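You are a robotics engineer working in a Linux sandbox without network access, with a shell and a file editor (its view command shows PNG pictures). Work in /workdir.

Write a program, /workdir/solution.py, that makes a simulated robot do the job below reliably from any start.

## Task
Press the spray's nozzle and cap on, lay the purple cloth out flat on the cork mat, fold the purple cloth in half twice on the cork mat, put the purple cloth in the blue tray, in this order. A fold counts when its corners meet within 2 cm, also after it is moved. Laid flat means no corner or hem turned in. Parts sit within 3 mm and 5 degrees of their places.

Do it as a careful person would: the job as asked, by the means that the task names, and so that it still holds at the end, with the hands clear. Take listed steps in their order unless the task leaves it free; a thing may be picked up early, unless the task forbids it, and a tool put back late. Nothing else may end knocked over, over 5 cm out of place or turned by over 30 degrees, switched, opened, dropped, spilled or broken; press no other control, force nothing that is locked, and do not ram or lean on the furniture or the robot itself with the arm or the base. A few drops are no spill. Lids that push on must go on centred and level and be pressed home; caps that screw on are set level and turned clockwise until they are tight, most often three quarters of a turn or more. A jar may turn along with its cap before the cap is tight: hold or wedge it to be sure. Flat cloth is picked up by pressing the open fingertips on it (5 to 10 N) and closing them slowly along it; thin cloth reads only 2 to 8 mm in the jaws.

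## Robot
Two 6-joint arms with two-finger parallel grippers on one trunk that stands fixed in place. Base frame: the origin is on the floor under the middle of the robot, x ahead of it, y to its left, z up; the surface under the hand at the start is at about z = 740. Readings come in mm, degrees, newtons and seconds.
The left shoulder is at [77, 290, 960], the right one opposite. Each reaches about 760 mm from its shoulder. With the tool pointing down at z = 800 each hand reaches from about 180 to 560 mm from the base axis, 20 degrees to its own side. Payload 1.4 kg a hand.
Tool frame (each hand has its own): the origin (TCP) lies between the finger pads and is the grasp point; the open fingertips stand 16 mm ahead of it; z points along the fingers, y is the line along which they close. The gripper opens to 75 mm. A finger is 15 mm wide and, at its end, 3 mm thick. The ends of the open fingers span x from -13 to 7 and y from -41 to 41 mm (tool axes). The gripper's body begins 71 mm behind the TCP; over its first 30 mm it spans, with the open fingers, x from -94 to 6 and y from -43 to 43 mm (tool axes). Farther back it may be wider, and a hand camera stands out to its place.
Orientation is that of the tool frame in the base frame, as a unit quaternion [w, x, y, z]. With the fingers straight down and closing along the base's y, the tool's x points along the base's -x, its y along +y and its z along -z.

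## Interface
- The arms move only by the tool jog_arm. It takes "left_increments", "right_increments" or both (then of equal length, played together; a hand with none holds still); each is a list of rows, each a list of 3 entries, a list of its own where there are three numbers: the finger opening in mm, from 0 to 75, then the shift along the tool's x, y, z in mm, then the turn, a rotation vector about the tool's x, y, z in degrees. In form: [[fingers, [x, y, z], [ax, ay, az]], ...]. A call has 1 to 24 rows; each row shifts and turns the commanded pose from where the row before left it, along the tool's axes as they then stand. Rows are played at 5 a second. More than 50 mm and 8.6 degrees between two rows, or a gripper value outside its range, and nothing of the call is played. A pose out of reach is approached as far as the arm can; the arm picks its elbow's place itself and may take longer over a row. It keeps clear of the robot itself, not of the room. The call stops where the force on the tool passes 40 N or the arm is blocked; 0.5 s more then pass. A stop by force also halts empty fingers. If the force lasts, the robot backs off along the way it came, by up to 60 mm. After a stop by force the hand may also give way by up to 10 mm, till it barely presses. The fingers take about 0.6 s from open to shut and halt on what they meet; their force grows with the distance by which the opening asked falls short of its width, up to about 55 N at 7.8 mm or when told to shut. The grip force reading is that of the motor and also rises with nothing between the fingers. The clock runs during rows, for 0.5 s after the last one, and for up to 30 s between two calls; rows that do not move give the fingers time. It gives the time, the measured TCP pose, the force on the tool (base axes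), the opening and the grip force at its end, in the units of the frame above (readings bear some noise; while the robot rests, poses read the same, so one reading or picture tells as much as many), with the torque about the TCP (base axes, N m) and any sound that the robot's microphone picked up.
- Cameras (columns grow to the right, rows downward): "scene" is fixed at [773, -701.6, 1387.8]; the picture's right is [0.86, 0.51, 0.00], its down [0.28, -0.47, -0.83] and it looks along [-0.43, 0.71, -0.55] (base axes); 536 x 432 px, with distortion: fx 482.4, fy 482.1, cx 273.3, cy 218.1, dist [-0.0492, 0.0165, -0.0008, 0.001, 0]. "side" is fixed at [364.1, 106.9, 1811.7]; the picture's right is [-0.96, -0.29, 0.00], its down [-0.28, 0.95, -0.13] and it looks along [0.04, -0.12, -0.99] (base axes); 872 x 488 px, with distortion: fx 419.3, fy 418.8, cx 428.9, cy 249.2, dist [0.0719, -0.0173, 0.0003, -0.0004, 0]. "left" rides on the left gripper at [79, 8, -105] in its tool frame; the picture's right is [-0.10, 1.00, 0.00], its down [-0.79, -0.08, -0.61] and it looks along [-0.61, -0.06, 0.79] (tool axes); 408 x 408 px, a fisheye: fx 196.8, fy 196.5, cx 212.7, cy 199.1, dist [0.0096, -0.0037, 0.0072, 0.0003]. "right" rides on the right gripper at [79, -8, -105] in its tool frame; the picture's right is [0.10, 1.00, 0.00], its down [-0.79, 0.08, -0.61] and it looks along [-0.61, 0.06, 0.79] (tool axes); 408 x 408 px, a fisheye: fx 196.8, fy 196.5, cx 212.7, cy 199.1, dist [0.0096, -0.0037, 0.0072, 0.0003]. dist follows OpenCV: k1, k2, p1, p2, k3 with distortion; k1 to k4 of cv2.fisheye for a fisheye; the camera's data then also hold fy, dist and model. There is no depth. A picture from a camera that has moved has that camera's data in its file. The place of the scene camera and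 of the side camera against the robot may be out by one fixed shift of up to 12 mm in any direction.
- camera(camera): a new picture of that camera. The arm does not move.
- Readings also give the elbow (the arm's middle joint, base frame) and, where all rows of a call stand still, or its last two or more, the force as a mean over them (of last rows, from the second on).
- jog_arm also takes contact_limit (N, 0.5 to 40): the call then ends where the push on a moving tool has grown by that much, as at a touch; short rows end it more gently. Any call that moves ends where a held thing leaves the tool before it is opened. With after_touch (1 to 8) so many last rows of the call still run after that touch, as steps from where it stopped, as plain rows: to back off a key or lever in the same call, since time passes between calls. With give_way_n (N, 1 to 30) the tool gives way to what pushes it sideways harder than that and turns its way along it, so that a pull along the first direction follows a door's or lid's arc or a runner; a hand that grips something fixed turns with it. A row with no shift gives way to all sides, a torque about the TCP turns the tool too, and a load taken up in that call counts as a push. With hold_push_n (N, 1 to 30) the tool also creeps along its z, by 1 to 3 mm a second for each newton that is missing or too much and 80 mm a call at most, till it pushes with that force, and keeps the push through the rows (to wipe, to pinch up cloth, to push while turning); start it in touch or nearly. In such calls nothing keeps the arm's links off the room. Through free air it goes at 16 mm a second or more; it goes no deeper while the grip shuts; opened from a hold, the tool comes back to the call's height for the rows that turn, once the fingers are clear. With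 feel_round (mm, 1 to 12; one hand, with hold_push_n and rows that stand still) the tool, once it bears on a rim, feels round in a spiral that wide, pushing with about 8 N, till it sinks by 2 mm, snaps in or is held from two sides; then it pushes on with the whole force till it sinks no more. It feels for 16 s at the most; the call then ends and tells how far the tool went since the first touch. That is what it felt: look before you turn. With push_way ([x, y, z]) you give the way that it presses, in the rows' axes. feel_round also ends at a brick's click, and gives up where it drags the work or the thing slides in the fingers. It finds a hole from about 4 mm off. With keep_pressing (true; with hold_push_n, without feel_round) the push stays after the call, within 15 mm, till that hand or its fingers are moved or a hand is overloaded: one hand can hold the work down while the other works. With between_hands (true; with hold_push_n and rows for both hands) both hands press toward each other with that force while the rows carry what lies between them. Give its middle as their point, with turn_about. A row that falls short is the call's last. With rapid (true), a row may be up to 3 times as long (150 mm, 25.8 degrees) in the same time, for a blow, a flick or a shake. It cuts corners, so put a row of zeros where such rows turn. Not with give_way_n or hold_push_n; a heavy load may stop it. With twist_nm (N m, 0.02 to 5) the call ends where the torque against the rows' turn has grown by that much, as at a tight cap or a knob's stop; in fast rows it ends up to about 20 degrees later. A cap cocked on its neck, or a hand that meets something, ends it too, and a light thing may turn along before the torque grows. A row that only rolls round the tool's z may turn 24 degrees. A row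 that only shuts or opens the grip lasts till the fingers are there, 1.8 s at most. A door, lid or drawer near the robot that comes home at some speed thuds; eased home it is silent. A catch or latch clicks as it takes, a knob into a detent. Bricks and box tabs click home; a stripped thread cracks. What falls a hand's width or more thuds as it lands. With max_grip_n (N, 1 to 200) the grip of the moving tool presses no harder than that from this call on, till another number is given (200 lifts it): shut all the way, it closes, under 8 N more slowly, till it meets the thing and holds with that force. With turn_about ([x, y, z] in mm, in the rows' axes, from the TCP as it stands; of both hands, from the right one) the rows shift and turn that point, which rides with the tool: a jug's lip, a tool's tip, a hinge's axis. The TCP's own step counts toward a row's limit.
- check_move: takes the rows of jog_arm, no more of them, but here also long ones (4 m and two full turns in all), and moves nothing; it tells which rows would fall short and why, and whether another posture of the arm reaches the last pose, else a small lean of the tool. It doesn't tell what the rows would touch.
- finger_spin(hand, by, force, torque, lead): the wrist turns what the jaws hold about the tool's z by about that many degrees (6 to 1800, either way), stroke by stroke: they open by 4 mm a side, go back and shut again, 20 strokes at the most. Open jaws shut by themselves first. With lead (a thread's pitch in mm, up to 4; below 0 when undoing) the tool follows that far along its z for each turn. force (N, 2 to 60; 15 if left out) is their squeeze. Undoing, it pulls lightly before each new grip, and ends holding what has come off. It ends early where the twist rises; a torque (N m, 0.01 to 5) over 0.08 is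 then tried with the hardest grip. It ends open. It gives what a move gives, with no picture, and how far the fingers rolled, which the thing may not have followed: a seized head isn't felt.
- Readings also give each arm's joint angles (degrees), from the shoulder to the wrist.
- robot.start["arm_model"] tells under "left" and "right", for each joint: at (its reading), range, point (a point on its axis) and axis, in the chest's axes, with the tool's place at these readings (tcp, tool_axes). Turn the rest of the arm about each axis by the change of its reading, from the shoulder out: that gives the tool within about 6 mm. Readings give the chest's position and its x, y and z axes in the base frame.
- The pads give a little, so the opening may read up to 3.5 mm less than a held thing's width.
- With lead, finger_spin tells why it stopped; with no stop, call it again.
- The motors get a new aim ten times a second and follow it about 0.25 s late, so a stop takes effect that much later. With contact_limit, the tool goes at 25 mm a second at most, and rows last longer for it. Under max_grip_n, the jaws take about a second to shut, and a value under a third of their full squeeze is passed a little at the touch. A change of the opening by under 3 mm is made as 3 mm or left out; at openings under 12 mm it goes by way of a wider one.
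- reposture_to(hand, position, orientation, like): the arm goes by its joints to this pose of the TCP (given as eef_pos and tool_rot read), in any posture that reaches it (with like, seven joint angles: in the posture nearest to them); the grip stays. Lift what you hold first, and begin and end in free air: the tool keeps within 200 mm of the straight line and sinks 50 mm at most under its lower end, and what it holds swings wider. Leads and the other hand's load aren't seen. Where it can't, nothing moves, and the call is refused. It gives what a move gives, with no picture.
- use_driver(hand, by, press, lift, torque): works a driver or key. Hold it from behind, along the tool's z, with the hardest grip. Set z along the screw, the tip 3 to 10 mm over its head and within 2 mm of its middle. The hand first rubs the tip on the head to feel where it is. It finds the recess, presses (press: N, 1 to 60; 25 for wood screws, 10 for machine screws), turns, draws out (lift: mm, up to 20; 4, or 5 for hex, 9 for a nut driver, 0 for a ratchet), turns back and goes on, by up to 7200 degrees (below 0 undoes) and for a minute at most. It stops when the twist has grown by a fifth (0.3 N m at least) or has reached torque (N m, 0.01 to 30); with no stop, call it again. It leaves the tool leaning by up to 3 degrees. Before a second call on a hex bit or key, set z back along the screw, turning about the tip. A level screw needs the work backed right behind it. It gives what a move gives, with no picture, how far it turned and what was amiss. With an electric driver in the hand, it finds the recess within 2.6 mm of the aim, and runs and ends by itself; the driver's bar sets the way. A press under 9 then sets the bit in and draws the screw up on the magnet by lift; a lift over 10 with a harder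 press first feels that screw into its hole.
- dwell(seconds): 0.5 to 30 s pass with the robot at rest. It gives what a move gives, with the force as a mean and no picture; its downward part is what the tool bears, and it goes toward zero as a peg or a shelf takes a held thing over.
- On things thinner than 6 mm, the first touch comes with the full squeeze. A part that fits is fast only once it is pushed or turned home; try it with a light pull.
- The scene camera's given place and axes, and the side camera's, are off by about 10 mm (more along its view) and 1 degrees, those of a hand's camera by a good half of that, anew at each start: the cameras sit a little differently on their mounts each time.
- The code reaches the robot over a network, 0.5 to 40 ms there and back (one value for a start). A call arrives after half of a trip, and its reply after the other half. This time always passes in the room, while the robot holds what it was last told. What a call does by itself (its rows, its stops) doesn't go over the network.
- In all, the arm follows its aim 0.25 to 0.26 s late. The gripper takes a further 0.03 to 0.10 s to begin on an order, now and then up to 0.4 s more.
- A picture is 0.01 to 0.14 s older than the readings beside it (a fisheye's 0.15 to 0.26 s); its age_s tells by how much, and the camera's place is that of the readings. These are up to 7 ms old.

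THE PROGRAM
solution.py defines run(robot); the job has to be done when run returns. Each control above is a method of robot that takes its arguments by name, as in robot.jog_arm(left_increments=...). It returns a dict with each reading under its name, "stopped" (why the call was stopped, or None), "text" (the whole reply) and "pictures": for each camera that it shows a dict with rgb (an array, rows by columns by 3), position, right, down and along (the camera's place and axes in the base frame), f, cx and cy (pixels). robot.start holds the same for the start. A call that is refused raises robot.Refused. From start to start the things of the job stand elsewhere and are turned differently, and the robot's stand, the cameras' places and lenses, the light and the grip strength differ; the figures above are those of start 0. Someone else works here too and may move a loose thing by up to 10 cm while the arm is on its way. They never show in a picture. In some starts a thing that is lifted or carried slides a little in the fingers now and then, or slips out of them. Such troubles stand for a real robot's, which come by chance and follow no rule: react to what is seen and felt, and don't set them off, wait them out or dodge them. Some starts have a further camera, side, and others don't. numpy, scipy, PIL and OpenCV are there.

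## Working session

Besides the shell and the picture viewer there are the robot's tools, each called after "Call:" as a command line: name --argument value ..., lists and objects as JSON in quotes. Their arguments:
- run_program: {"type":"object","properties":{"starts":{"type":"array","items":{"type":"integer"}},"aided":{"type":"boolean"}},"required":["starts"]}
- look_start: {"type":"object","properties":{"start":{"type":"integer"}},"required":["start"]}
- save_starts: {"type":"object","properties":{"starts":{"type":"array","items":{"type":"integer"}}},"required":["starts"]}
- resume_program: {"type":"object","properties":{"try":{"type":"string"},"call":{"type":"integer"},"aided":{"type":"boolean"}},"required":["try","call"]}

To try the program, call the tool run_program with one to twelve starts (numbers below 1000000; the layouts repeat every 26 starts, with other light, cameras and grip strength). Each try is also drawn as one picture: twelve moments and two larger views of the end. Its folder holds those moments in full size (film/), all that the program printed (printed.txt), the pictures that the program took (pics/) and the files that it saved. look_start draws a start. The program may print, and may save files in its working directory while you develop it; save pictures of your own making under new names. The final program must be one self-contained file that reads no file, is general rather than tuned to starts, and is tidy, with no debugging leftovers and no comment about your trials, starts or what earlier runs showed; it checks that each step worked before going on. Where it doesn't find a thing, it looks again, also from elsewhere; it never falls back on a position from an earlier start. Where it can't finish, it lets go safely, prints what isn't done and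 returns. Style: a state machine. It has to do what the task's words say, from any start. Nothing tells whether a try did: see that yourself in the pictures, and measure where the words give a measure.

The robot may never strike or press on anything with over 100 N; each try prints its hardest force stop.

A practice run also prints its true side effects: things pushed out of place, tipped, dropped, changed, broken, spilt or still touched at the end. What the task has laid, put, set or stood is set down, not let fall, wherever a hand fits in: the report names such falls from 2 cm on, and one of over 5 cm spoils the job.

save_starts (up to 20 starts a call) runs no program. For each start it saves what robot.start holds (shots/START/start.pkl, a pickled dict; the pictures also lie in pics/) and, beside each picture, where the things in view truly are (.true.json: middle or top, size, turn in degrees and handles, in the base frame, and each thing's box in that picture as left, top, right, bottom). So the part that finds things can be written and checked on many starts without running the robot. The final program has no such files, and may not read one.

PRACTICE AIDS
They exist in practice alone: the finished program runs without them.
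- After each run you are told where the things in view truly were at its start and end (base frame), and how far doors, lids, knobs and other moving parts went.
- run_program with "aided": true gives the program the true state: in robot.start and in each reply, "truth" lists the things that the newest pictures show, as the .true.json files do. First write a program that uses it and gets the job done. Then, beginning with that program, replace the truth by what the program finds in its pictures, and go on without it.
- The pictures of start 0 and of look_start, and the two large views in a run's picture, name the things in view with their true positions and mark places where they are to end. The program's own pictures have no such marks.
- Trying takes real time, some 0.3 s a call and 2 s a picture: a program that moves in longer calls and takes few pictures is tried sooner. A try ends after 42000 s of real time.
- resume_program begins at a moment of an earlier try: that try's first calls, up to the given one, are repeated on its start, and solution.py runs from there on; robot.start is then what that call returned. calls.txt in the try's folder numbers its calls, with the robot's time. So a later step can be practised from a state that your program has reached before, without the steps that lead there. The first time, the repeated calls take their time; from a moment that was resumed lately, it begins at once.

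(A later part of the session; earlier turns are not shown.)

```bash
cd /workdir; cat src/cloth.py; cat src/fold_crease.py | sed -n 1,125p
```

```text
# ---------------------------------------------------------------- handling the cloth

SHUT = 1.2


def outline_in(views, plan, z=MAT_Z + 2.0):
    """The outline of the largest patch of cloth that views show, or None."""
    round_brush = cv2.getStructuringElement(cv2.MORPH_ELLIPSE, (9, 9))
    patches = blobs(cv2.morphologyEx(cloth_map(views, plan, z).astype(np.uint8), cv2.MORPH_CLOSE, round_brush), 4000)
    return Outline(patches[0], plan, views) if patches else None


def survey(rig, aside=0.0):
    """The cloth's outline, seen from above by both hands' cameras, which follow it if it lies off the mat's middle."""
    centre = rig.mat.centre
    plan = TopMap(centre - [260.0, 400.0, 0.0], centre + [340.0, 520.0, 0.0])
    for otherwise in (150.0, -70.0, 0.0):
        poses = {arm: (vec(min(centre[0] - 90.0, 410.0), centre[1] + arm.kin.sign * 150.0 + aside, 1010.0),
                       tool_axes(aside / 6.0 - arm.kin.sign * 25.0, 22.0)) for arm in rig.arms}
        glide(rig, poses, {arm: [OPEN] for arm in rig.arms})
        found = outline_in([arm.look() for arm in rig.arms], plan)
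        better = otherwise if found is None else np.clip(found.centre[1] - centre[1], -70.0, 150.0)
        if found is not None and abs(better - aside) < 120.0:
            return found
        aside = better
    raise Failed("the cloth is not to be seen")


def pinch_postures(spots, weight, tilt=10.0):
    """Postures for the hands at spots, and their cost.

    A spot is a point for the fingertips, a direction that the jaws are to be near, and any further points to be reached."""
    costs = {arm: weight * np.abs(wrap(2.0 * (YAWS + 90.0 - heading(jaws)))) / 2.0 + 0.15 * np.abs(wrap(YAWS - outward(arm, tip)))
             + 0.7 * np.abs(TILTS - tilt) + np.maximum(TILTS - 30.0, 0.0) + sum(strain(arm, *tip_pose(point, POSTURES)) for point in further)
             for arm, (tip, jaws, *further) in spots.items()}
    return best_postures({arm: spot[0] for arm, spot in spots.items()}, dict.fromkeys(spots, POSTURES), costs, (0.0, 70.0))


def hover(rig, seen, tips, postures):
    """Bring the hands over spots of the cloth and check that it still lies as it was seen. Returns the hands' views."""
    goals = {arm: tip_pose(tips[arm] + UP * 115.0, postures[arm]) if arm in tips else home(arm) for arm in rig.arms}
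    glide(rig, goals)
    rig.play({arm: path(arm.aimed, tip_pose(tips[arm] + UP * 70.0, postures[arm])) for arm in tips})
    views = {}
    for arm, tip in tips.items():
        view = views[arm] = arm.look()
        view.origin, view.axes = arm.model.camera(arm.q)
        near = (norm(seen.plan.xy - tip[:2]) < 70.0) & (ndimage.distance_transform_edt(seen.mask) > 8.0)
        missing = np.mean(seen.plan.of(view, bare(view.image), MAT_Z + 2.0)[near] > 0.5)
        log('   hover', arm.side, yt(postures[arm]), round(float(missing), 2))
        if missing > 0.15:
            raise Failed("the cloth is not where it was seen")
    return views


def press(arm, poses, push, grips=None, **options):
    """Play poses while the fingertips are pressed down."""
    return arm.play(poses, grips, hold_push_n=push, push_way=(arm.axes.T @ -UP).tolist(), max_grip_n=200.0, **options)


def stroke(rig, shifts, openings, push):
    """Hand by hand, press the fingertips down and move the fingers from one opening to another while the hand shifts."""
    wait, rows = 9, 7
    for arm, shift in shifts.items():
        poses = [None] * wait + [(arm.aimed[0] + shift * k / rows, arm.aimed[1]) for k in range(1, rows + 1)] + [None]
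        press(arm, poses, push, [openings[0]] * wait + list(np.linspace(*openings, rows + 1)[1:]))


def lower(rig, tips, postures, opening, height=12.0, rounds=1):
    """Bring the open fingertips to a height over spots, placed so that they land on them under a push."""
    goals = {arm: tip_pose(tips[arm] - 7.0 * at_height(postures[arm][:, 2], 0.0) + UP * height, postures[arm]) for arm in tips}
    rig.play({arm: path(arm.aimed, goals[arm], 15.0) + [None] for arm in tips}, dict.fromkeys(tips, [opening]))
    for _ in range(rounds):
        settle(rig, goals)


def pinch(rig, tips, postures, opening, shifts=None):
    """Pinch the cloth up at spots. A hand that gets nothing tries once more, pressing harder."""
    lower(rig, tips, postures, opening)
    stroke(rig, shifts or dict.fromkeys(tips, np.zeros(3)), (opening, SHUT), 7.0)
    log('   pinch', [(arm.side[0], (tip_of(arm.pose) - tips[arm]).round(1).tolist(), arm.width, arm.force[2]) for arm in tips])
    for arm in set(tips) - set(holding(rig)):
        rise(rig, [arm], UP * 12.0)
        lower(rig, {arm: at_height(tip_of(arm.pose), MAT_Z)}, postures, opening)
        stroke(rig, {arm: np.zeros(3)}, (opening, SHUT), 10.0)
        log('   repinch', arm.side, arm.width)
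    check_grip(rig, list(tips), opening)


def check_grip(rig, arms, opening):
    if set(holding(rig)) != set(arms):
        release(rig, arms, opening)
        raise Failed("the fingers did not get the cloth")


def settle(rig, goals):
    """Work off what the soft joints have left of a move."""
    fixes = {arm: (arm.aimed[0] + 0.85 * (point - arm.point), from_rotvec(0.7 * to_rotvec(axes @ arm.axes.T)) @ arm.aimed[1])
             for arm, (point, axes) in goals.items()}
    rig.play({arm: [fix, None] for arm, fix in fixes.items()})


def rise(rig, arms, by=UP * 70.0):
    rig.play({arm: path(arm.pose, (arm.point + by, arm.axes), 12.0) for arm in arms})


def release(rig, arms, opening=40.0):
    rig.play(dict.fromkeys(arms, [None] * 4), dict.fromkeys(arms, np.linspace(SHUT, opening, 5)[1:]))
    rise(rig, arms)


def holding(rig):
    return [arm for arm in rig.arms if arm.grip == SHUT and arm.width > 0.4]


def waypoints(stages, step=60.0):
    """Points at most a step apart on the straight ways between stages, without the first."""
    points = []
    for a, b in zip(stages, stages[1:]):
        count = int(np.ceil(max(np.abs(b - a).max(), 1.0) / step))
        points += [a + (b - a) * k / count for k in range(1, count + 1)]
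    return points


def carry(rig, ways, wishes, step=22.0):
    """Lead the cloth along ways, and check that it stays in the hands."""
    poses, cost = plan_carry({arm: arm.aimed for arm in ways}, ways, wishes, step)
    if cost > 1000.0:
        raise Failed("the hands cannot follow the way that the cloth has to go")
    stopped = rig.play(poses)
    if stopped or set(holding(rig)) != set(ways):
        raise Failed(f"the cloth was not carried all the way ({stopped or 'it left the fingers'})")


def work_place(rig):
    """Where the flat cloth's middle is to lie: all on the mat, and as handy as may be."""
    return rig.mat.centre + np.clip(vec(450.0, 0.0, MAT_Z) - rig.mat.centre, -16.0, 16.0)


def drape(rig, arm):
    """Let the cloth hang from one hand and draw it across the mat, so that its lowest corner trails."""
    tip, side = tip_of(arm.aimed), arm.kin.sign
    middle = vec(min(rig.mat.centre[0], 470.0), *rig.mat.centre[1:])
    way = waypoints([tip, at_height(tip, max(tip[2], MAT_Z + 120.0)), middle + vec(0.0, side * 290.0, 340.0),
                     middle + vec(0.0, side * -50.0, 40.0), middle + vec(0.0, side * -130.0, 16.0)])
    carry(rig, {arm: way}, {arm: [tool_axes(side * -45.0, 15.0)] * len(way)}, 26.0)
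    release(rig, [arm])


def fetch(rig, seen, corners, depth=24.0):
    """Take the first of some corners that a hand reaches well, and drape the cloth from it."""
    options = []
    for rank, corner in enumerate(corners):
        tip = corner.point + unit(corner.inward + unit(seen.centre - corner.point)) * depth
        for arm in rig.arms:
            postures, cost = pinch_postures({arm: (tip, np.cross(UP, corner.inward))}, 0.3)
            options.append((cost + 40.0 * rank + 60.0 * (arm is rig.right), arm, tip, postures))
    cost, arm, tip, postures = min(options, key=lambda option: option[0])
    if cost > 1000.0:
        raise Failed("the cloth is out of reach")
    hover(rig, seen, {arm: tip}, postures)
    pinch(rig, {arm: tip}, postures, 52.0)
    drape(rig, arm)


class Span:
    """Both hands holding the cloth. A stage is the middle between them, their line's turn from the y axis and their distance."""

    def __init__(self, rig):
        self.rig = rig
        self.first = self.stage()
        self.axes = {arm: rot(2, -self.first[3]) @ arm.axes for arm in rig.arms}

    def stage(self):
        left, right = (tip_of(arm.aimed) for arm in self.rig.arms)
        return np.r_[(left + right) / 2.0, wrap(heading(left - right) - 90.0), norm((left - right)[:2])]

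    def go(self, stages, step=22.0, lean=0.0):
        """Go through stages, leaning the hands about their line by the end."""
        scale = vec(1.0, 1.0, 1.0, 3.0, 1.0)
        way = [stage / scale for stage in waypoints([stage * scale for stage in [self.stage()] + stages])]
        leans = np.linspace(0.0, lean, len(way) + 1)[1:]
        ways = {arm: [w[:3] + arm.kin.sign * w[4] / 2.0 * along(90.0 + w[3]) for w in way] for arm in self.axes}
        wishes = {arm: [rot(2, w[3]) @ rot(1, -more) @ axes for w, more in zip(way, leans)] for arm, axes in self.axes.items()}
        carry(self.rig, ways, wishes, step)

    def tension(self):
        left, right = self.rig.arms
        return float((right.force - left.force) @ unit(left.point - right.point)) / 2.0

    def stretch(self, most):
        """Draw the hands apart till the cloth is taut. Returns their distance."""
        stage, slack = self.stage(), None
        for _ in range(20):
            if stage[4] > most:
                break
            step = 4.0 if slack is not None and self.tension() > slack + 1.0 else 8.0
            out = along(90.0 + stage[3]) * step / 2.0
            self.rig.play({arm: [(arm.aimed[0] + arm.kin.sign * out, arm.aimed[1]), None, None] for arm in self.axes}, exact=True)
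            stage = self.stage()
            slack = min(self.tension(), 1.5) if slack is None else slack
            if self.tension() > slack + 2.5:
                break
        log('   tension', round(self.tension(), 1), round(norm(tip_of(self.rig.left.pose) - tip_of(self.rig.right.pose))), round(stage[4]))
        return stage[4] + PAR['ease']


def hem_cost(seen, first, second):
    """How little the outline from one corner to another looks like a whole hem with clean corners."""
    chord = second.point - first.point
    stretch = seen.stretch(first.index, first.index + (second.index - first.index) % len(seen.points))
    bend = np.abs(np.cross(stretch - first.point, unit(chord))[:, 2]).max()
    length = 0.5 * max(SIDE - 6.0 - norm(chord), 0.0) + 1.5 * max(norm(chord) - SIDE - 6.0, 0.0)
    return length + 0.6 * bend + sum(0.3 * max(90.0 - c.angle, 0.0) + 0.6 * max(c.angle - 92.0, 0.0) for c in (first, second))


def grip_spot(corner, other, centre, depth):
    if PAR['jaws'] == 't':
        return corner.point + corner.inward * depth, np.cross(UP, corner.inward)
    hem = unit(other.point - corner.point)
    hem = max(corner.sides, key=lambda side: side @ hem)
    across = np.cross(UP, hem) * np.sign(np.cross(UP, hem) @ corner.inward)
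    if PAR['jaws'] == 'y':
        return corner.point + hem * (depth + 1.0) + across * 11.0, hem
    return corner.point + corner.inward * (depth - 8.0), corner.inward


def choose_grips(rig, seen, corners, last, depth):
    """The two corners to spread the cloth from, other than those held last: spots and postures for the hands."""
    pairs = [(hem_cost(seen, a, b) + 60.0 * all(any(norm((c.point - p)[:2]) < 65.0 for p in last) for c in (a, b)), a, b)
             for a in corners for b in corners if norm(a.point - b.point) > 150.0]
    options = []
    for unlike, *pair in sorted(pairs, key=lambda pair: pair[0])[:5]:
        for ends in (pair, pair[::-1]):
            turn = abs(wrap(heading(ends[0].point - ends[1].point) - 90.0))
            if turn < 115.0:
                spots = {arm: grip_spot(c, other, seen.centre, depth) for arm, c, other in zip(rig.arms, ends, ends[::-1])}
                postures, cost = pinch_postures(spots, PAR['jw'])
                options.append((unlike + 0.05 * (cost + turn) + 1000.0 * (cost > 1000.0), unlike,
                                {arm: spot[0] for arm, spot in spots.items()}, postures))
    cost, *best = min(options, key=lambda option: option[0], default=[1000.0])
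    return best if cost < 1000.0 else None


def spread(rig, seen, tips, postures, opening=44.0):
    """Hang the cloth taut between both hands and lay it on the mat, the held edge leading. Returns where that edge ends."""
    def gathered(arm, axes, line):
        return 0.5 * opening * abs(axes[:, 1] @ line) * line

    hover(rig, seen, tips, postures)
    line = unit(tips[rig.left] - tips[rig.right])
    pinch(rig, tips, postures, opening, {arm: -arm.kin.sign * gathered(arm, postures[arm], line) - UP for arm in tips})
    span, place = Span(rig), work_place(rig)
    first = span.first
    way = -np.sign((seen.centre - first[:3]) @ along(first[3]))
    end = place[0] + way * 112.0
    start = np.clip(end - way * 390.0, 240.0, 710.0)

    def stage(x, z):
        return vec(x, place[1], MAT_Z + z, 0.0, width)

    width = first[4]
    span.go([first + vec(0.0, 0.0, 110.0, 0.0, 0.0), stage(np.clip(first[0], 380.0, 500.0), 320.0)], 30.0)
    width = span.stretch(330.0)
    span.go([stage(start, 315.0)], 30.0)
    spy('hang')
    level = max(abs(end - start) - 275.0, 71.0)
    span.go([stage(start + way * 70.0, 240.0), stage(start + way * level, 240.0)] + [stage(end - way * back, z) for back, z in PAR['prof']])
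    level_postures, cost = best_postures({arm: tip_of(arm.aimed) for arm in tips}, dict.fromkeys(tips, POSTURES),
                                         {arm: angle_between(POSTURES, span.axes[arm]) + angle_between(POSTURES, arm.axes) for arm in tips})
    log('   laid', way, first[3], first[4], width, [(yt(span.axes[a]), yt(level_postures[a])) for a in tips])
    rig.play({arm: path(arm.aimed, tip_pose(tip_of(arm.aimed), level_postures[arm])) for arm in tips})
    spy('laid')
    shifts = {arm: arm.kin.sign * gathered(arm, arm.axes, along(90.0)) + way * gathered(arm, arm.axes, along(0.0)) for arm in tips}
    stroke(rig, shifts, (SHUT, opening), 4.0)
    ends = [tip_of(arm.pose) for arm in tips]
    rise(rig, rig.arms)
    return ends


# ---------------------------------------------------------------- folding and stowing
# A fold is made by pinching up a ridge on the line of the crease, lifting it till both halves hang
# back to back, and drawing them over the mat, so that they come to lie one on the other.

# The way down onto the mat: distance before the end and height.
DESCENT = [(255.0, 120.0), (110.0, 92.0), (35.0, 28.0), (0.0, 10.0)]


def crease_postures(tips, way, tilt, further=()):
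    """Postures for pinching at spots with the jaws closing exactly along a way."""
    postures, cost = pinch_postures({arm: (tip, way, *further) for arm, tip in tips.items()}, 3.0, tilt)
    if cost > 1000.0:
        raise Failed("the cloth's middle is out of reach")
    return {arm: rot(2, wrap(2.0 * (heading(way) - heading(axes[:, 1]))) / 2.0) @ axes for arm, axes in postures.items()}


def excess(arm, point, way, aside, layers):
    """By how much the cloth reaches farther from a point along a way than against it, as the hand's camera shows it."""
    view, point = arm.glimpse(), at_height(point, MAT_Z + 2.0 * layers)
    tag(view, "halves")
    ahead, behind = (reach_of(view, point, side * way, aside) for side in (1.0, -1.0))
    log('      halves', arm.side, ahead, behind, truehalves(arm, way))
    return ahead - behind


def gather_more(rig, arm, way, length):
    """Open the pinch and take a length more of the cloth into it, from one side along a way."""
    opening, (point, axes) = 14.0 + abs(length), arm.aimed
    arm.play([(point + way * length / 4.0 + UP * 2.0, axes), (point + way * length / 2.0 + UP * 6.0, axes), None], [opening / 2.0, opening])
    stroke(rig, {arm: -way * length / 2.0}, (opening, SHUT), 9.0)


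def pinch_sides(rig, seen):
    """Pinch the flat cloth at the middles of its left and right hem, and even out the halves. Returns the way across the crease."""
    quad, opening = Quad(seen), 42.0
    middles = quad.corners + quad.ways / 2.0
    ends = middles[[middles[:, 1].argmax(), middles[:, 1].argmin()]]
    line = unit(ends[0] - ends[1])
    way, inward = np.cross(line, UP), {arm: -arm.kin.sign * line for arm in rig.arms}
    tips = {arm: end + inward[arm] * 15.0 for arm, end in zip(rig.arms, ends)}
    postures = crease_postures(tips, way, 18.0)
    hover(rig, seen, tips, postures)
    lower(rig, tips, postures, opening, rounds=2)
    even = {arm: excess(arm, tips[arm], way, inward[arm] * 20.0, 1) + PAR['want1'] for arm in tips}
    stroke(rig, dict.fromkeys(tips, np.zeros(3)), (opening, SHUT), 9.0)
    for arm in tips:
        for goes_left in (2, 1, 0):
            error = excess(arm, tip_of(arm.pose), way, inward[arm] * 20.0, 1) - even[arm]
            log('   E1', arm.side, round(error, 1), 'w', arm.width, yt(arm.axes))
            if abs(error) < 4.5 or not goes_left:
                break
            gather_more(rig, arm, way, np.clip(error / 0.8, -30.0, 30.0))
    check_grip(rig, rig.arms, opening)
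    return way


def pinch_middle(rig, seen, arm):
    """Raise a ridge across the once folded cloth and take hold of it. Returns the way across the new crease.

    A pinch on top takes one layer alone, so the ridge is begun at the first crease, where the layers are joined,
    and is then followed toward the hems."""
    quad = Quad(seen)
    longer = quad.sides.argmax() % 2
    way = unit(quad.ways[longer] - quad.ways[longer + 2])
    way *= np.sign(way[1])
    out = np.cross(way, UP)
    first, line = quad.centre - out * 54.0, quad.centre + out * 15.0
    postures = crease_postures({arm: line}, way, 28.0, [first])
    hover(rig, seen, {arm: line}, postures)
    lower(rig, {arm: line}, postures, 70.0, 30.0)
    even = excess(arm, line, way, out * 40.0, 2) + PAR['want2']
    lower(rig, {arm: first}, postures, 70.0, 16.0, 2)
    stroke(rig, {arm: np.zeros(3)}, (70.0, SHUT), 8.0)
    error = 0.0
    for go, (onward, opening) in enumerate([(-15.0, 50.0), (22.0, 44.0), (22.0, 30.0), (22.0, 30.0)]):
        spot = quad.centre + out * onward + way * ((tip_of(arm.pose) - line) @ way + error / 2.0) * (go > 0)
        if go < 2:
            arm.fingers(opening, 2)
            rise(rig, [arm], UP * 12.0)
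            lower(rig, {arm: spot}, postures, opening, 16.0)
        else:
            arm.fingers(opening, 2)
        goal = tip_pose(spot + UP * 7.0, postures[arm])
        arm.play([goal, None])
        settle(rig, {arm: goal})
        arm.fingers(SHUT, 7)
        error = np.clip(excess(arm, line + way * ((tip_of(arm.pose) - line) @ way), way, out * 40.0, 2) - even, -20.0, 20.0)
        log('   E2', go, round(error, 1), 'w', arm.width, yt(arm.axes))
        if go > 0 and abs(error) < 4.5:
            break
    check_grip(rig, [arm], 44.0)
    return way


def lay_folded(rig, arms, across, way, end, hang, lean, roll=0.0, skew=0.0):
    """Lift a pinched crease till both halves hang, and draw them along a way onto the mat, the crease leading to an end.

    The hands lean back along the way, and roll about their jaws while the cloth hangs."""
    def wish(arm, share, height):
        lean_back, face = from_rotvec(np.cross(UP, way) * lean * share), rot(2, turn * share)
        return lean_back @ face @ axes[arm] @ rot(1, -roll * np.clip((height - 20.0) / 70.0, 0.0, 1.0))

    tips, axes = {arm: tip_of(arm.aimed) for arm in arms}, {arm: arm.aimed[1] for arm in arms}
    middle = at_height(np.mean(list(tips.values()), axis=0), MAT_Z)
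    turn = wrap(2.0 * (heading(way) + skew - heading(across))) / 2.0
    start = end - way * (DESCENT[0][0] + 35.0)
    lifting = [(middle, 70.0, 0.0)] + [(middle + (start - middle) * share, hang, share) for share in np.linspace(0.0, 1.0, 4)]
    laying = [(end - way * back, height, 1.0) for back, height in DESCENT]
    for stages in (lifting, laying[:2], laying[2:]):
        carry(rig, {arm: [point + UP * height + rot(2, turn * share) @ at_height(tips[arm] - middle, 0.0) for point, height, share in stages]
                    for arm in arms}, {arm: [wish(arm, share, height) for _, height, share in stages] for arm in arms}, 14.0)
        if stages is lifting and len(arms) == 2 and PAR['taut']:
            span = Span(rig)
            more = span.stretch(span.first[4] + 30.0) - span.first[4] + PAR['taut']
            tips = {arm: tip + unit(tip - middle) * more / 2.0 for arm, tip in tips.items()}
        rig.play({arms[0]: [None] * 2})
        rel('lay', arms, way, wish(arms[0], 1.0, stages[-1][1]))
    rig.play(dict.fromkeys(arms, [None] * 3), dict.fromkeys(arms, [8.0, 16.0, 24.0]))
    rise(rig, arms, UP * 50.0 + way * 35.0)


def over_tray(rig, sights):
    """Views by the left hand's camera from places (x, y from the mat's middle) and yaws, one after the other."""
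```

```bash
cd /workdir; cat src/exp_base.py src/exp_job.py src/exp_fold3.py src/exp_lift2.py src/main.py; cat src/dev.py
```

```text
import random
def tc(): return np.array([world(c) for c in T('cloth')['own_corners']])
def yt(A): return int(heading(-A[:,0])),int(round(np.degrees(np.arcsin(-A[2,0]))))
def spy(tag):
    if MATTRUE[0] is None or not globals().get('SPY'): return
    W[0].rig.look('scene').tag=tag; log('   spy',tag,[(int(norm(tc()-tip_of(a.pose)).argmin()),ints(min(tc()-tip_of(a.pose),key=norm)),a.width) for a in W[0].rig.arms],ints(tc()))
LAST={}
import random
def LEAN():
    LAST['lean']=random.choice(globals().get('LEANS',[0.,25.])); return LAST['lean']
def before():
    if MATTRUE[0] is not None: LAST['before']=tc()
def px(plan,p): return tuple(np.int32(np.array(plan.xy.shape[:2])-1-(np.asarray(p)[:2]-plan.low))[::-1].tolist())
def save_top():
    im=LAST['im']; plan=LAST['plan']; c=LAST['c']
    u,v=px(plan,c); u=int(np.clip(u,240,im.shape[1]-240)); v=int(np.clip(v,220,im.shape[0]-220))
    out=im[v-220:v+220,u-240:u+240].copy()
    cv2.putText(out,LAST['text'],(5,432),0,.7,(0,255,255),2); cv2.imwrite(LAST['file'],out)
def mark(tips,unlike):
    for p in tips.values(): cv2.circle(LAST['im'],px(LAST['plan'],p),9,(0,255,0),2)
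    LAST['text']+=f' u{unlike:.0f}'; save_top()
    if MATTRUE[0] is not None: log('   choose',round(unlike),[(int(norm(tc()-p).argmin()),int(norm(tc()-p).min())) for p in tips.values()])
def show(o,q,tag):
    plan=o.plan; view=o.views[0]
    im=np.clip(plan.of(view,view.image,745)[::-1,::-1,::-1]*190,0,255).astype(np.uint8).copy()
    for p in o.points[::4]: cv2.circle(im,px(plan,p),0,(0,255,255),-1)
    for k in o.corners: cv2.putText(im,str(int(k.angle)),px(plan,k.point-k.inward*16),0,.55,(255,255,255),1)
    text=f'{tag} a{o.area:.2f}'
    log('   QUAD',tag,'area',round(o.area,3),'sides',q.sides,'gaps',q.gaps,'wob',round(q.wobble,1))
    if MATTRUE[0] is not None:
        C=tc(); t=T('cloth'); text+=f" o{t['lies_open']}"
        for i,p in enumerate(C):
            cv2.circle(im,px(plan,p),4,(0,0,255),-1);cv2.putText(im,f'{i}:{int(p[2]-743)}',px(plan,p+[-16,0,0]),0,.55,(0,0,255),1)
        log('   TRUE',tag,t['lies_open'],'top',t['top_z'],'sides',norm(C-np.roll(C,-1,0)).round(),'z',(C[:,2]-743).round())
        if tag=='fold1' and 'before' in LAST:
            B=LAST['before']; far=np.argsort(-B[:,0]); prs=[(i,min(far[2:],key=lambda j:abs(B[j,1]-B[i,1]))) for i in sorted(far[:2],key=lambda i:-B[i,1])]
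            LAST['m1']=max(norm(C[i]-C[j]) for i,j in prs); LAST['prs']=prs; log('   MISS1',ints(prs),[ints(C[i]-C[j]) for i,j in prs])
            text+=' m'+str([int(norm(C[i]-C[j])) for i,j in prs])
        if tag in('fold2','tray') and 'prs' in LAST:
            (a,b),(c,d)=LAST['prs']; m=int(norm(C[:,None]-C).max())
            log('   MISS2',tag,'max',m,'first',[ints(C[i]-C[j]) for i,j in LAST['prs']],'second',[ints(C[i]-C[j]) for i,j in ((c,a),(d,b))])
            text+=f' m{m}'; LAST['m2']=m
    LAST.update(im=im,plan=plan,text=text,c=o.centre,file=f'top_{NCALL[0]:04d}.png'); save_top()
    for v in o.views: v.tag='survey_'+tag
    closeups(q,tag)
PAR=dict(want1=0.,want2=0.,g3=0.,short=170.,long=30.,quarter=180.,skew=0.,taut=0,ease=-3.)
PROFS=dict(old=[(35.,30.),(0.,14.)],high=[(24.,75.),(7.,32.),(0.,12.)])
BASE=dict(jaws='t',jw=.3,depth=26.,open=44.,prof=PROFS['high'],ease=-3.)
PAR.update(BASE)
def draw(what,good=True):
    c=random.choice; v={}
    if not globals().get('DRAW'): return
    if what=='spread':
        PAR.update(BASE)
        if good:
            v=dict(c([dict(jaws='t',depth=26.,open=44.),dict(jaws='t',depth=20.,open=36.),dict(jaws='y',depth=24.,open=38.,jw=1.),dict(jaws='r',depth=26.,open=40.,jw=1.)]),p=c(['old','high','high']),ease=c([-8.,-3.]))
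            PAR['prof']=PROFS[v['p']]
    if what=='fold1': v=dict(taut=c([0,-3.]),ease=-3.,want1=c([0.,4.]))
    if what=='fold2': v=dict(skew=c([0.,8.,16.]),want2=4.)
    PAR.update(v); log('DRAW',what,v)
def ints(a): return str(np.round(a).astype(int).tolist()).replace(' ','')
def truehalves(arm,way):
    if MATTRUE[0] is None: return ''
    d=tc()-tip_of(arm.pose); return ints(d@way)+ints(d@np.cross(way,UP))
def rel(tag,arms,way,wish):
    if MATTRUE[0] is None or not globals().get('SPY'): return
    v=W[0].rig.look('scene'); v.tag=tag; d=tc()-at_height(np.mean([tip_of(a.pose) for a in arms],0),743)
    log('   ',tag,int(angle_between(arms[0].axes,wish)),'along',ints(d@way),'out',ints(d@np.cross(way,UP)),'z',ints(d[:,2]),'w',[a.width for a in arms])
def closeup(arm,point,yaw,tag):
    pts=at_height(point,787.)+45*np.stack([np.cos(np.radians(YAWS)),np.sin(np.radians(YAWS)),0*YAWS],-1)
    cost=np.abs(wrap(YAWS-yaw))+2*np.abs(TILTS-20)+strain(arm,pts,POSTURES,(0.,60.)); k=cost.argmin()
    if cost[k]>1000: return log('   no closeup')
    other=[a for a in arm.rig.arms if a is not arm][0]
    glide(arm.rig,{arm:(pts[k]+UP*70,POSTURES[k]),other:home(other)}); arm.move(pts[k],POSTURES[k]); v=arm.look(); v.tag='close_'+tag; arm.shift(UP*70)
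def closeups(q,tag):
    rig=W[0].rig
    if not globals().get('CLOSE'): return
    if tag=='fold1' and q.sides.min()<175:
        closeup(rig.left,q.corners[(q.corners@vec(1,1,0)).argmax()],-120,tag); closeup(rig.right,q.corners[(q.corners@vec(1,-1,0)).argmax()],120,tag)
    if tag=='fold2' and q.sides.max()<190:
        closeup(rig.right,q.corners[(q.corners@vec(1,-1,0)).argmax()],120,tag)
def next_variant():
    for i,v in enumerate(globals().get('VARIANTS',[])):
        try: os.mkdir(f'/tmp/var_{TAG}_{i}')
        except FileExistsError: continue
        PAR.update(v); log('VARIANT',v); return
def tag(v,t): v.tag=t
def tw(n): return world(T(n)['centre'])
def st(tag,*names):
    if MATTRUE[0] is None: return
    log('   ',tag,[(n,tw(n).round(1).tolist(),T(n).get('yaw'),T(n).get('tilt')) for n in names if any(n in k for k in W[0].truth)])
def misalign(arm,held,bottle):
    if MATTRUE[0] is None: return
    believed=arm.point+arm.axes@held.centre-bottle.centre; true=tw(held.name)-tw('bottle')+UP*13.5
    e=true-believed; a=unit(np.cross(arm.axes[:,1],UP))
    log('   MISALIGN ahead',round(e@a,1),'side',round(e@arm.axes[:,1],1),'z',round(e[2],1),yt(arm.axes))
def print(*a): log('PRINT',*a)
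def experiment(w,rig,extra):
    G=globals()
    if rig is None: job=Job(w); w.rig=job.rig; name='calibrate'
    else: job,name=extra
    name=(rig and G.get('FORCE')) or name
    state=getattr(job,name); next_variant()
    if not hasattr(job.rig,'tray'): job.rig.tray=None
    if rig is not None: job.recheck=job.look_at_cloth if job.rig.tray else job.locate_tray
    for a in job.rig.arms: a.__dict__.setdefault('empty',SHUT)
    if G.get('SHUTS') and rig is None:
        for i in range(99):
            try: os.mkdir(f'/tmp/var_{TAG}_s{i}'); G['SHUT']=SHUTS[i%len(SHUTS)]; log('SHUT',SHUT); break
            except FileExistsError: pass
    if not hasattr(job,'seen'):
        job.seen=survey(job.rig) if not job.loose and name!='look_at_cloth' else None
    now=lambda: getattr(job.rig,'reply',{'t':0})['t']
    try:
        while state and state.__name__ not in STOP and now()<G.get('TMAX',400):
            log('STATE',state.__name__,now())
            try: state=state()
            except (Failed,w.Refused) as e:
                log('FAILED',e); state=None if G.get('NOREC') else job.recover
            if state and state.__name__=='find_parts' and G.get('NOSPRAY'):
                job.loose=[]; job.rig.posts={'bottle':Bottle(tw('bottle')-UP*13.5).post}; state=job.locate_tray
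            if state and state.__name__=='finish' and G.get('LOOP'): log('DONE',now()); job.visits={}; state=job.start_over('again',job.open_square)
            if state and G.get('LOOP') and MATTRUE[0] is not None:
                if state.__name__=='fold_second' and LAST.get('m1',0)>20: state=job.start_over('miss1',job.open_strip)
                if state.__name__=='stow_cloth' and LAST.get('m2',0)>32: state=job.start_over('miss2',job.open_square)
            if state and state.__name__ in CHECK: checkpoint(state.__name__,(job,state.__name__))
    except GiveUp as e: job.stand_down(e)
    log('END',now(),job.visits)

PAR.update(hov=12., dip=1.3, lead=6., drag=70., turn=180., taut=(0,0), over=(0.,0.), wide=0., widest=4., h=9., smooth=1.5, lane1=62., lane2=20., mid2=440., y2=50.,
    g1=(((34,16),(44,0)),((25,25),(31,31))), g2=(((45,18),(55,0)),((45,24),(55,0))))
def nearest(p,way):
    if MATTRUE[0] is None: return ''
    d=(tc()-p)@rot(2,heading(way)); return ' '.join(f'{i}:{ints(d[i])}' for i in np.argsort(norm(d))[:2] if norm(d[i])<50)
def held(tag,way):
    if MATTRUE[0] is None: return
    rig=W[0].rig; rig.look('scene').tag=tag
    if globals().get('HANDS') and tag in HANDS:
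        for a in rig.arms: a.glimpse().tag=tag
    log('   ',tag,[(a.side[0],yt(a.axes),a.width,nearest(tip_of(a.pose),way)) for a in rig.arms],'all',ints((tc()-at_height(tip_of(rig.left.pose)+tip_of(rig.right.pose),1486)/2)@rot(2,heading(way))) if tag in('hang','turn') else '')
def lying(tag,edge):
    if MATTRUE[0] is None: return
    rig=W[0].rig
    for a in rig.arms: a.glimpse().tag=tag
    C=tc(); out=[]
    for a,e in edge.ends.items():
        d=np.column_stack([(C-e)@edge.way,(C-e)@edge.sides[a],C[:,2]-MAT_Z]); out.append(a.side[0]+' '+' '.join(f'{i}:{ints(d[i])}' for i in range(4) if norm(d[i])<70))
    log('   ',tag,*out)
def draw(*a): pass

def slide(rig, spots, ways, postures, openings, push, height=2.0, hov=16.0, count=8):
    def command(arm, goal, force):
        give = arm.kin.deflection(arm.q, arm.LINK_GIVE + arm.MOTOR_GIVE) * -force
        (point, axes), (aim, aim_axes) = hovers[arm], arm.aimed
        return goal[0] + aim - point + give[:3], from_rotvec(give[3:]) @ aim_axes @ axes.T @ goal[1]
    first, steps = openings[0], np.linspace(*openings, count + 1)[1:]
    hovers = {arm: tip_pose(spots[arm] + UP * hov, postures[arm]) for arm in spots}
    rig.play({arm: path(arm.aimed, hovers[arm], 15.0) + [None] for arm in spots}, dict.fromkeys(spots, [first]))
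    for _ in range(2 if count else 1): settle(rig, hovers)
    rows = [(first, height + 5, 0.), (first, height, 0.), (first, height, push / 2)] + [(first, height, push)] * 3 + [(o, height, push) for o in steps]
    rig.play({arm: [command(arm, tip_pose(spots[arm] + UP * r[1], postures[arm]), r[2]) for r in rows] + [None] * 2 for arm in spots},
             dict.fromkeys(spots, [r[0] for r in rows]), exact=True, max_grip_n=200.0)
def state(tag, centre, way, out):
    if MATTRUE[0] is None: return
    rig = W[0].rig; rig.look('scene').tag = tag; C = tc(); d = np.column_stack([(C - centre) @ way, (C - centre) @ out, C[:, 2] - MAT_Z])
    log('   ', tag, 'w', [a.width for a in rig.arms], [yt(a.axes) for a in rig.arms], 'top', T('cloth')['top_z'] - 743, ints(d))
def fold_second(self):
    rig, left, right = self.rig, self.left, self.right
    quad = Quad(self.seen); longer = quad.sides.argmax() % 2
    way = unit(quad.ways[longer] - quad.ways[longer + 2]); way *= np.sign(way[0]); out = np.cross(way, UP)
    half = quad.sides[[1 - longer, 3 - longer]].mean() / 2; centre = quad.centre; ways = dict.fromkeys(rig.arms, way)
    state('begin', centre, way, out)
    if PAR['pat']:
        for k, s in enumerate(np.linspace(-132., 132., 8)):
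            spot = {left: centre - out * (half - PAR['patin']) + way * s}; post = pinch_postures({left: (spot[left], out)}, .3)[0]
            if k == 0: glide(rig, {left: tip_pose(spot[left] + UP * 80, post[left]), right: home(right)}, {left: [4.]})
            slide(rig, spot, ways, post, (4., 4.), PAR['pat'], hov=26., count=0); rise(rig, [left], UP * 28.)
        left.fingers(OPEN)
        state('patted', centre, way, out)
    tips = {left: centre - out * (half - PAR['inL']), right: centre + out * (half - PAR['inR'])}
    postures = rake_postures(tips, ways)
    hover(rig, self.seen, tips, postures)
    if PAR['mode'] == 'both':
        slide(rig, tips, ways, postures, (PAR['o'], SHUT), 8.)
    else:
        slide(rig, {left: tips[left]}, ways, postures, (PAR['o'], SHUT), 8.)
        if PAR['lift']: rise(rig, [left], UP * PAR['lift'])
        state('left', centre, way, out); tag(right.glimpse(), 'tunnel')
        slide(rig, {right: tips[right]}, ways, postures, (PAR['o'], SHUT), PAR['pushR'], PAR['hR'], 24.)
    state('pinched', centre, way, out)
    for a in rig.arms: tag(a.glimpse(), 'pinched')
    lane = along(PAR['lane2']); side = np.cross(lane, UP)
    end = vec(PAR['end2'], rig.mat.centre[1] + PAR['y2'], MAT_Z)
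    span = Span(rig); first = span.first; width = first[4]
    def stage(back, z): return vec(*(end - lane * back + UP * z), heading(lane), width)
    def mid(): return at_height(tip_of(left.pose) + tip_of(right.pose), 2 * MAT_Z) / 2
    span.go([first + vec(0, 0, 70., 0, 0), first + vec(0, 0, 165., 0, 0), stage(270., 165.)], 18., PAR['lean'])
    span.axes = {a: rot(1, -PAR['lean']) @ x for a, x in span.axes.items()}
    state('hang', mid(), lane, side)
    span.go([stage(245., 122.), stage(110., 92.)], 14.); state('drag', mid(), lane, side)
    span.go([stage(35., 28.), stage(0., 10.)], 14.); state('laid', mid(), lane, side)
    rig.play(dict.fromkeys(rig.arms, [None] * 3), dict.fromkeys(rig.arms, [8.0, 16.0, 24.0]))
    rise(rig, rig.arms, UP * 50.0 + lane * 25.0); state('left alone', end, lane, side)
    return self.check_second
Job.fold_second = fold_second
PAR.update(pat=10., patin=7., inL=20., inR=20., mode='left', lift=0., o=70., pushR=8., hR=2., end2=530., y2=70., lean=-15.)

    def stand_down(self, reason):
        """Let go of everything safely and tell what is left undone."""
        try:
            if self.right.held is not None:
                put_aside(self.right)
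            self.recover()
        except (Failed, self.rig.robot.Refused) as trouble:
            print(f"The hands could not be got clear: {trouble}")
        undone = [f"the {kind.name} is not on" for kind in self.loose] + ["the cloth does not lie folded twice in the tray"]
        print(f"Not done: {', '.join(undone)} ({reason}).")


def run(robot):
    job = Job(robot)
    state = job.calibrate
    try:
        while state is not None:
            try:
                state = state()
            except (Failed, robot.Refused) as trouble:
                print(f"{state.__name__}: {trouble}")
                job.count("recovering", 60)
                state = job.recover
    except GiveUp as reason:
        job.stand_down(reason)
import types,pickle,os,io,builtins,traceback
np.set_printoptions(precision=1,suppress=True,linewidth=160)
_log=open('dev.txt','w')
NCALL=[0];CALLS=[]
def log(*a):
    builtins.print(f'[{NCALL[0]}]',*[np.round(x,2) if isinstance(x,float) else x for x in a],file=_log,flush=True)
class Wrap:
    def __init__(s,robot): s.r=robot;s.start=robot.start;s.Refused=robot.Refused;s.truth={};s.note(robot.start);s.pics=[];s.rig=None
    def note(s,r):
        for t in r.get('truth') or []:
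            if 'centre' in t or t['name'] not in s.truth: s.truth[t['name']]=t
    def __getattr__(s,n):
        def f(**k):
            r=getattr(s.r,n)(**k);NCALL[0]+=1;s.note(r)
            if n!='camera': CALLS.append((NCALL[0],n,k,{a:b for a,b in r.items() if a not in('pictures','truth','text')}))
            if r.get('stopped'): log('STOP',n,r['stopped'])
            for l in r.get('text','').split('\n'):
                if l and not l.startswith(('t:','left_','right_','chest','left joints','right joints','stopped in row','stops so far','hardest press')) and n!='camera': log('TEXT',l[:300])
            return r
        return f
SHOTS=[]
_View=View
class View(_View):
    def __init__(s,p):
        super().__init__(p); s.pic=p; s.n=NCALL[0]; s.tag=''
        w=W[0]
        if w is not None:
            s.truth=dict(w.truth)
            if w.rig is not None and w.rig.mat is not None: s.arms={a.side:(a.pose,a.width,a.q,a.model.camera_mount()) for a in w.rig.arms}
        SHOTS.append(s)
        if len(SHOTS)>12: SHOTS[-12]=types.SimpleNamespace(**{k:v for k,v in SHOTS[-12].__dict__.items() if k!='image' and (k!='pic' or SHOTS[-12].tag or globals().get('ALLSHOTS'))})
W=[None]
def dump():
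    rig=W[0].rig
    pickle.dump(({a:b for a,b in W[0].start.items() if a not in('pictures','truth','text')},CALLS),open('calls.pkl','wb'))
    pickle.dump(dict(mat=(rig.mat.centre,rig.mat.axes) if rig and rig.mat else None,shots=[{k:v for k,v in s.__dict__.items() if k in('pic','n','tag','truth','arms','origin','axes','mount')} for s in SHOTS if s.tag or globals().get('ALLSHOTS')]),open('shots.pkl','wb'))
def T(name):
    return [t for n,t in W[0].truth.items() if name in n][0]
def world(p):
    m=W[0].rig.mat
    return m.centre+(np.array(p,float)-MATTRUE[0])@m.axes.T
MATTRUE=[None]
class _P(pickle.Pickler):
    def persistent_id(s,o): return 'robot' if o is W[0] else None
    def reducer_override(s,o):
        if isinstance(o,type) and globals().get(o.__name__) is o and o.__name__ in MINE: return _cls,(o.__name__,)
        return NotImplemented
def _cls(n): return globals()[n]
def _enc(o,seen):
    if o is W[0]: return ('@robot',)
    if isinstance(o,type): return ('@cls',o.__name__)
    if type(o).__name__ in MINE:
        if id(o) in seen: return ('@ref',id(o))
        seen.add(id(o)); return ('@obj',type(o).__name__,id(o),_enc({k:v for k,v in o.__dict__.items() if k not in('reply','pic','truth','seen','arms0','recheck')},seen))
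    if isinstance(o,dict): return ('@dict',[(_enc(k,seen),_enc(v,seen)) for k,v in o.items()])
    if isinstance(o,list): return [_enc(v,seen) for v in o]
    if isinstance(o,tuple): return ('@tup',[_enc(v,seen) for v in o])
    return o
def _dec(o,seen):
    if isinstance(o,list): return [_dec(v,seen) for v in o]
    if isinstance(o,tuple):
        if o[0]=='@robot': return W[0]
        if o[0]=='@cls': return globals()[o[1]]
        if o[0]=='@ref': return seen[o[1]]
        if o[0]=='@tup': return tuple(_dec(v,seen) for v in o[1])
        if o[0]=='@dict': return {_dec(k,seen):_dec(v,seen) for k,v in o[1]}
        x=seen[o[2]]=object.__new__(globals()[o[1]]);x.__dict__.update(_dec(o[3],seen));return x
    return o
class _Mine:
    def __contains__(s,n): return isinstance(globals().get(n),type) and getattr(globals()[n],'__module__','')==Rig.__module__ and n!='Wrap'
MINE=_Mine()
def checkpoint(name,extra=None):
    rig=W[0].rig
    rig.left.play([None])
    W[0].truth['@last']={k:v for k,v in LAST.items() if k in('prs','before')}
    pickle.dump((_enc((rig,extra),set()),NCALL[0],MATTRUE[0],W[0].truth),open(f'ck_{rig.reply["t"]:.1f}.pkl','wb'))
    log('CHECKPOINT',name,'t',rig.reply['t'],'call',NCALL[0])
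def begin(robot):
    W[0]=w=Wrap(robot)
    if robot.start['t']>0:
        import glob
        fs=sorted(glob.glob(f'/workdir/runs/*/ck_{robot.start["t"]:.1f}.pkl'))
        for f in fs[::-1]:
            st,NCALL[0],MATTRUE[0],tr=pickle.load(open(f,'rb'))
            rig,extra=_dec(st,{})
            if norm(rig.right.kin.forward(rig.right.q)[0]-robot.start['right_eef_pos'])<1.5: break
        else: raise SystemExit('no checkpoint '+str(fs))
        w.truth={**tr,**w.truth};LAST.update(tr.get('@last',{}));w.rig=rig;[a.resync(False) for a in rig.arms];rig.reply=robot.start
        return rig,extra
    if 'cork mat' in w.truth: MATTRUE[0]=np.array(w.truth['cork mat']['top'])
    return None,None
def run(robot):
    rig,extra=begin(robot)
    try: experiment(W[0],rig,extra)
    except Exception:
        log(traceback.format_exc()); builtins.print('EXC',traceback.format_exc()[-100:])
    finally: dump()
```

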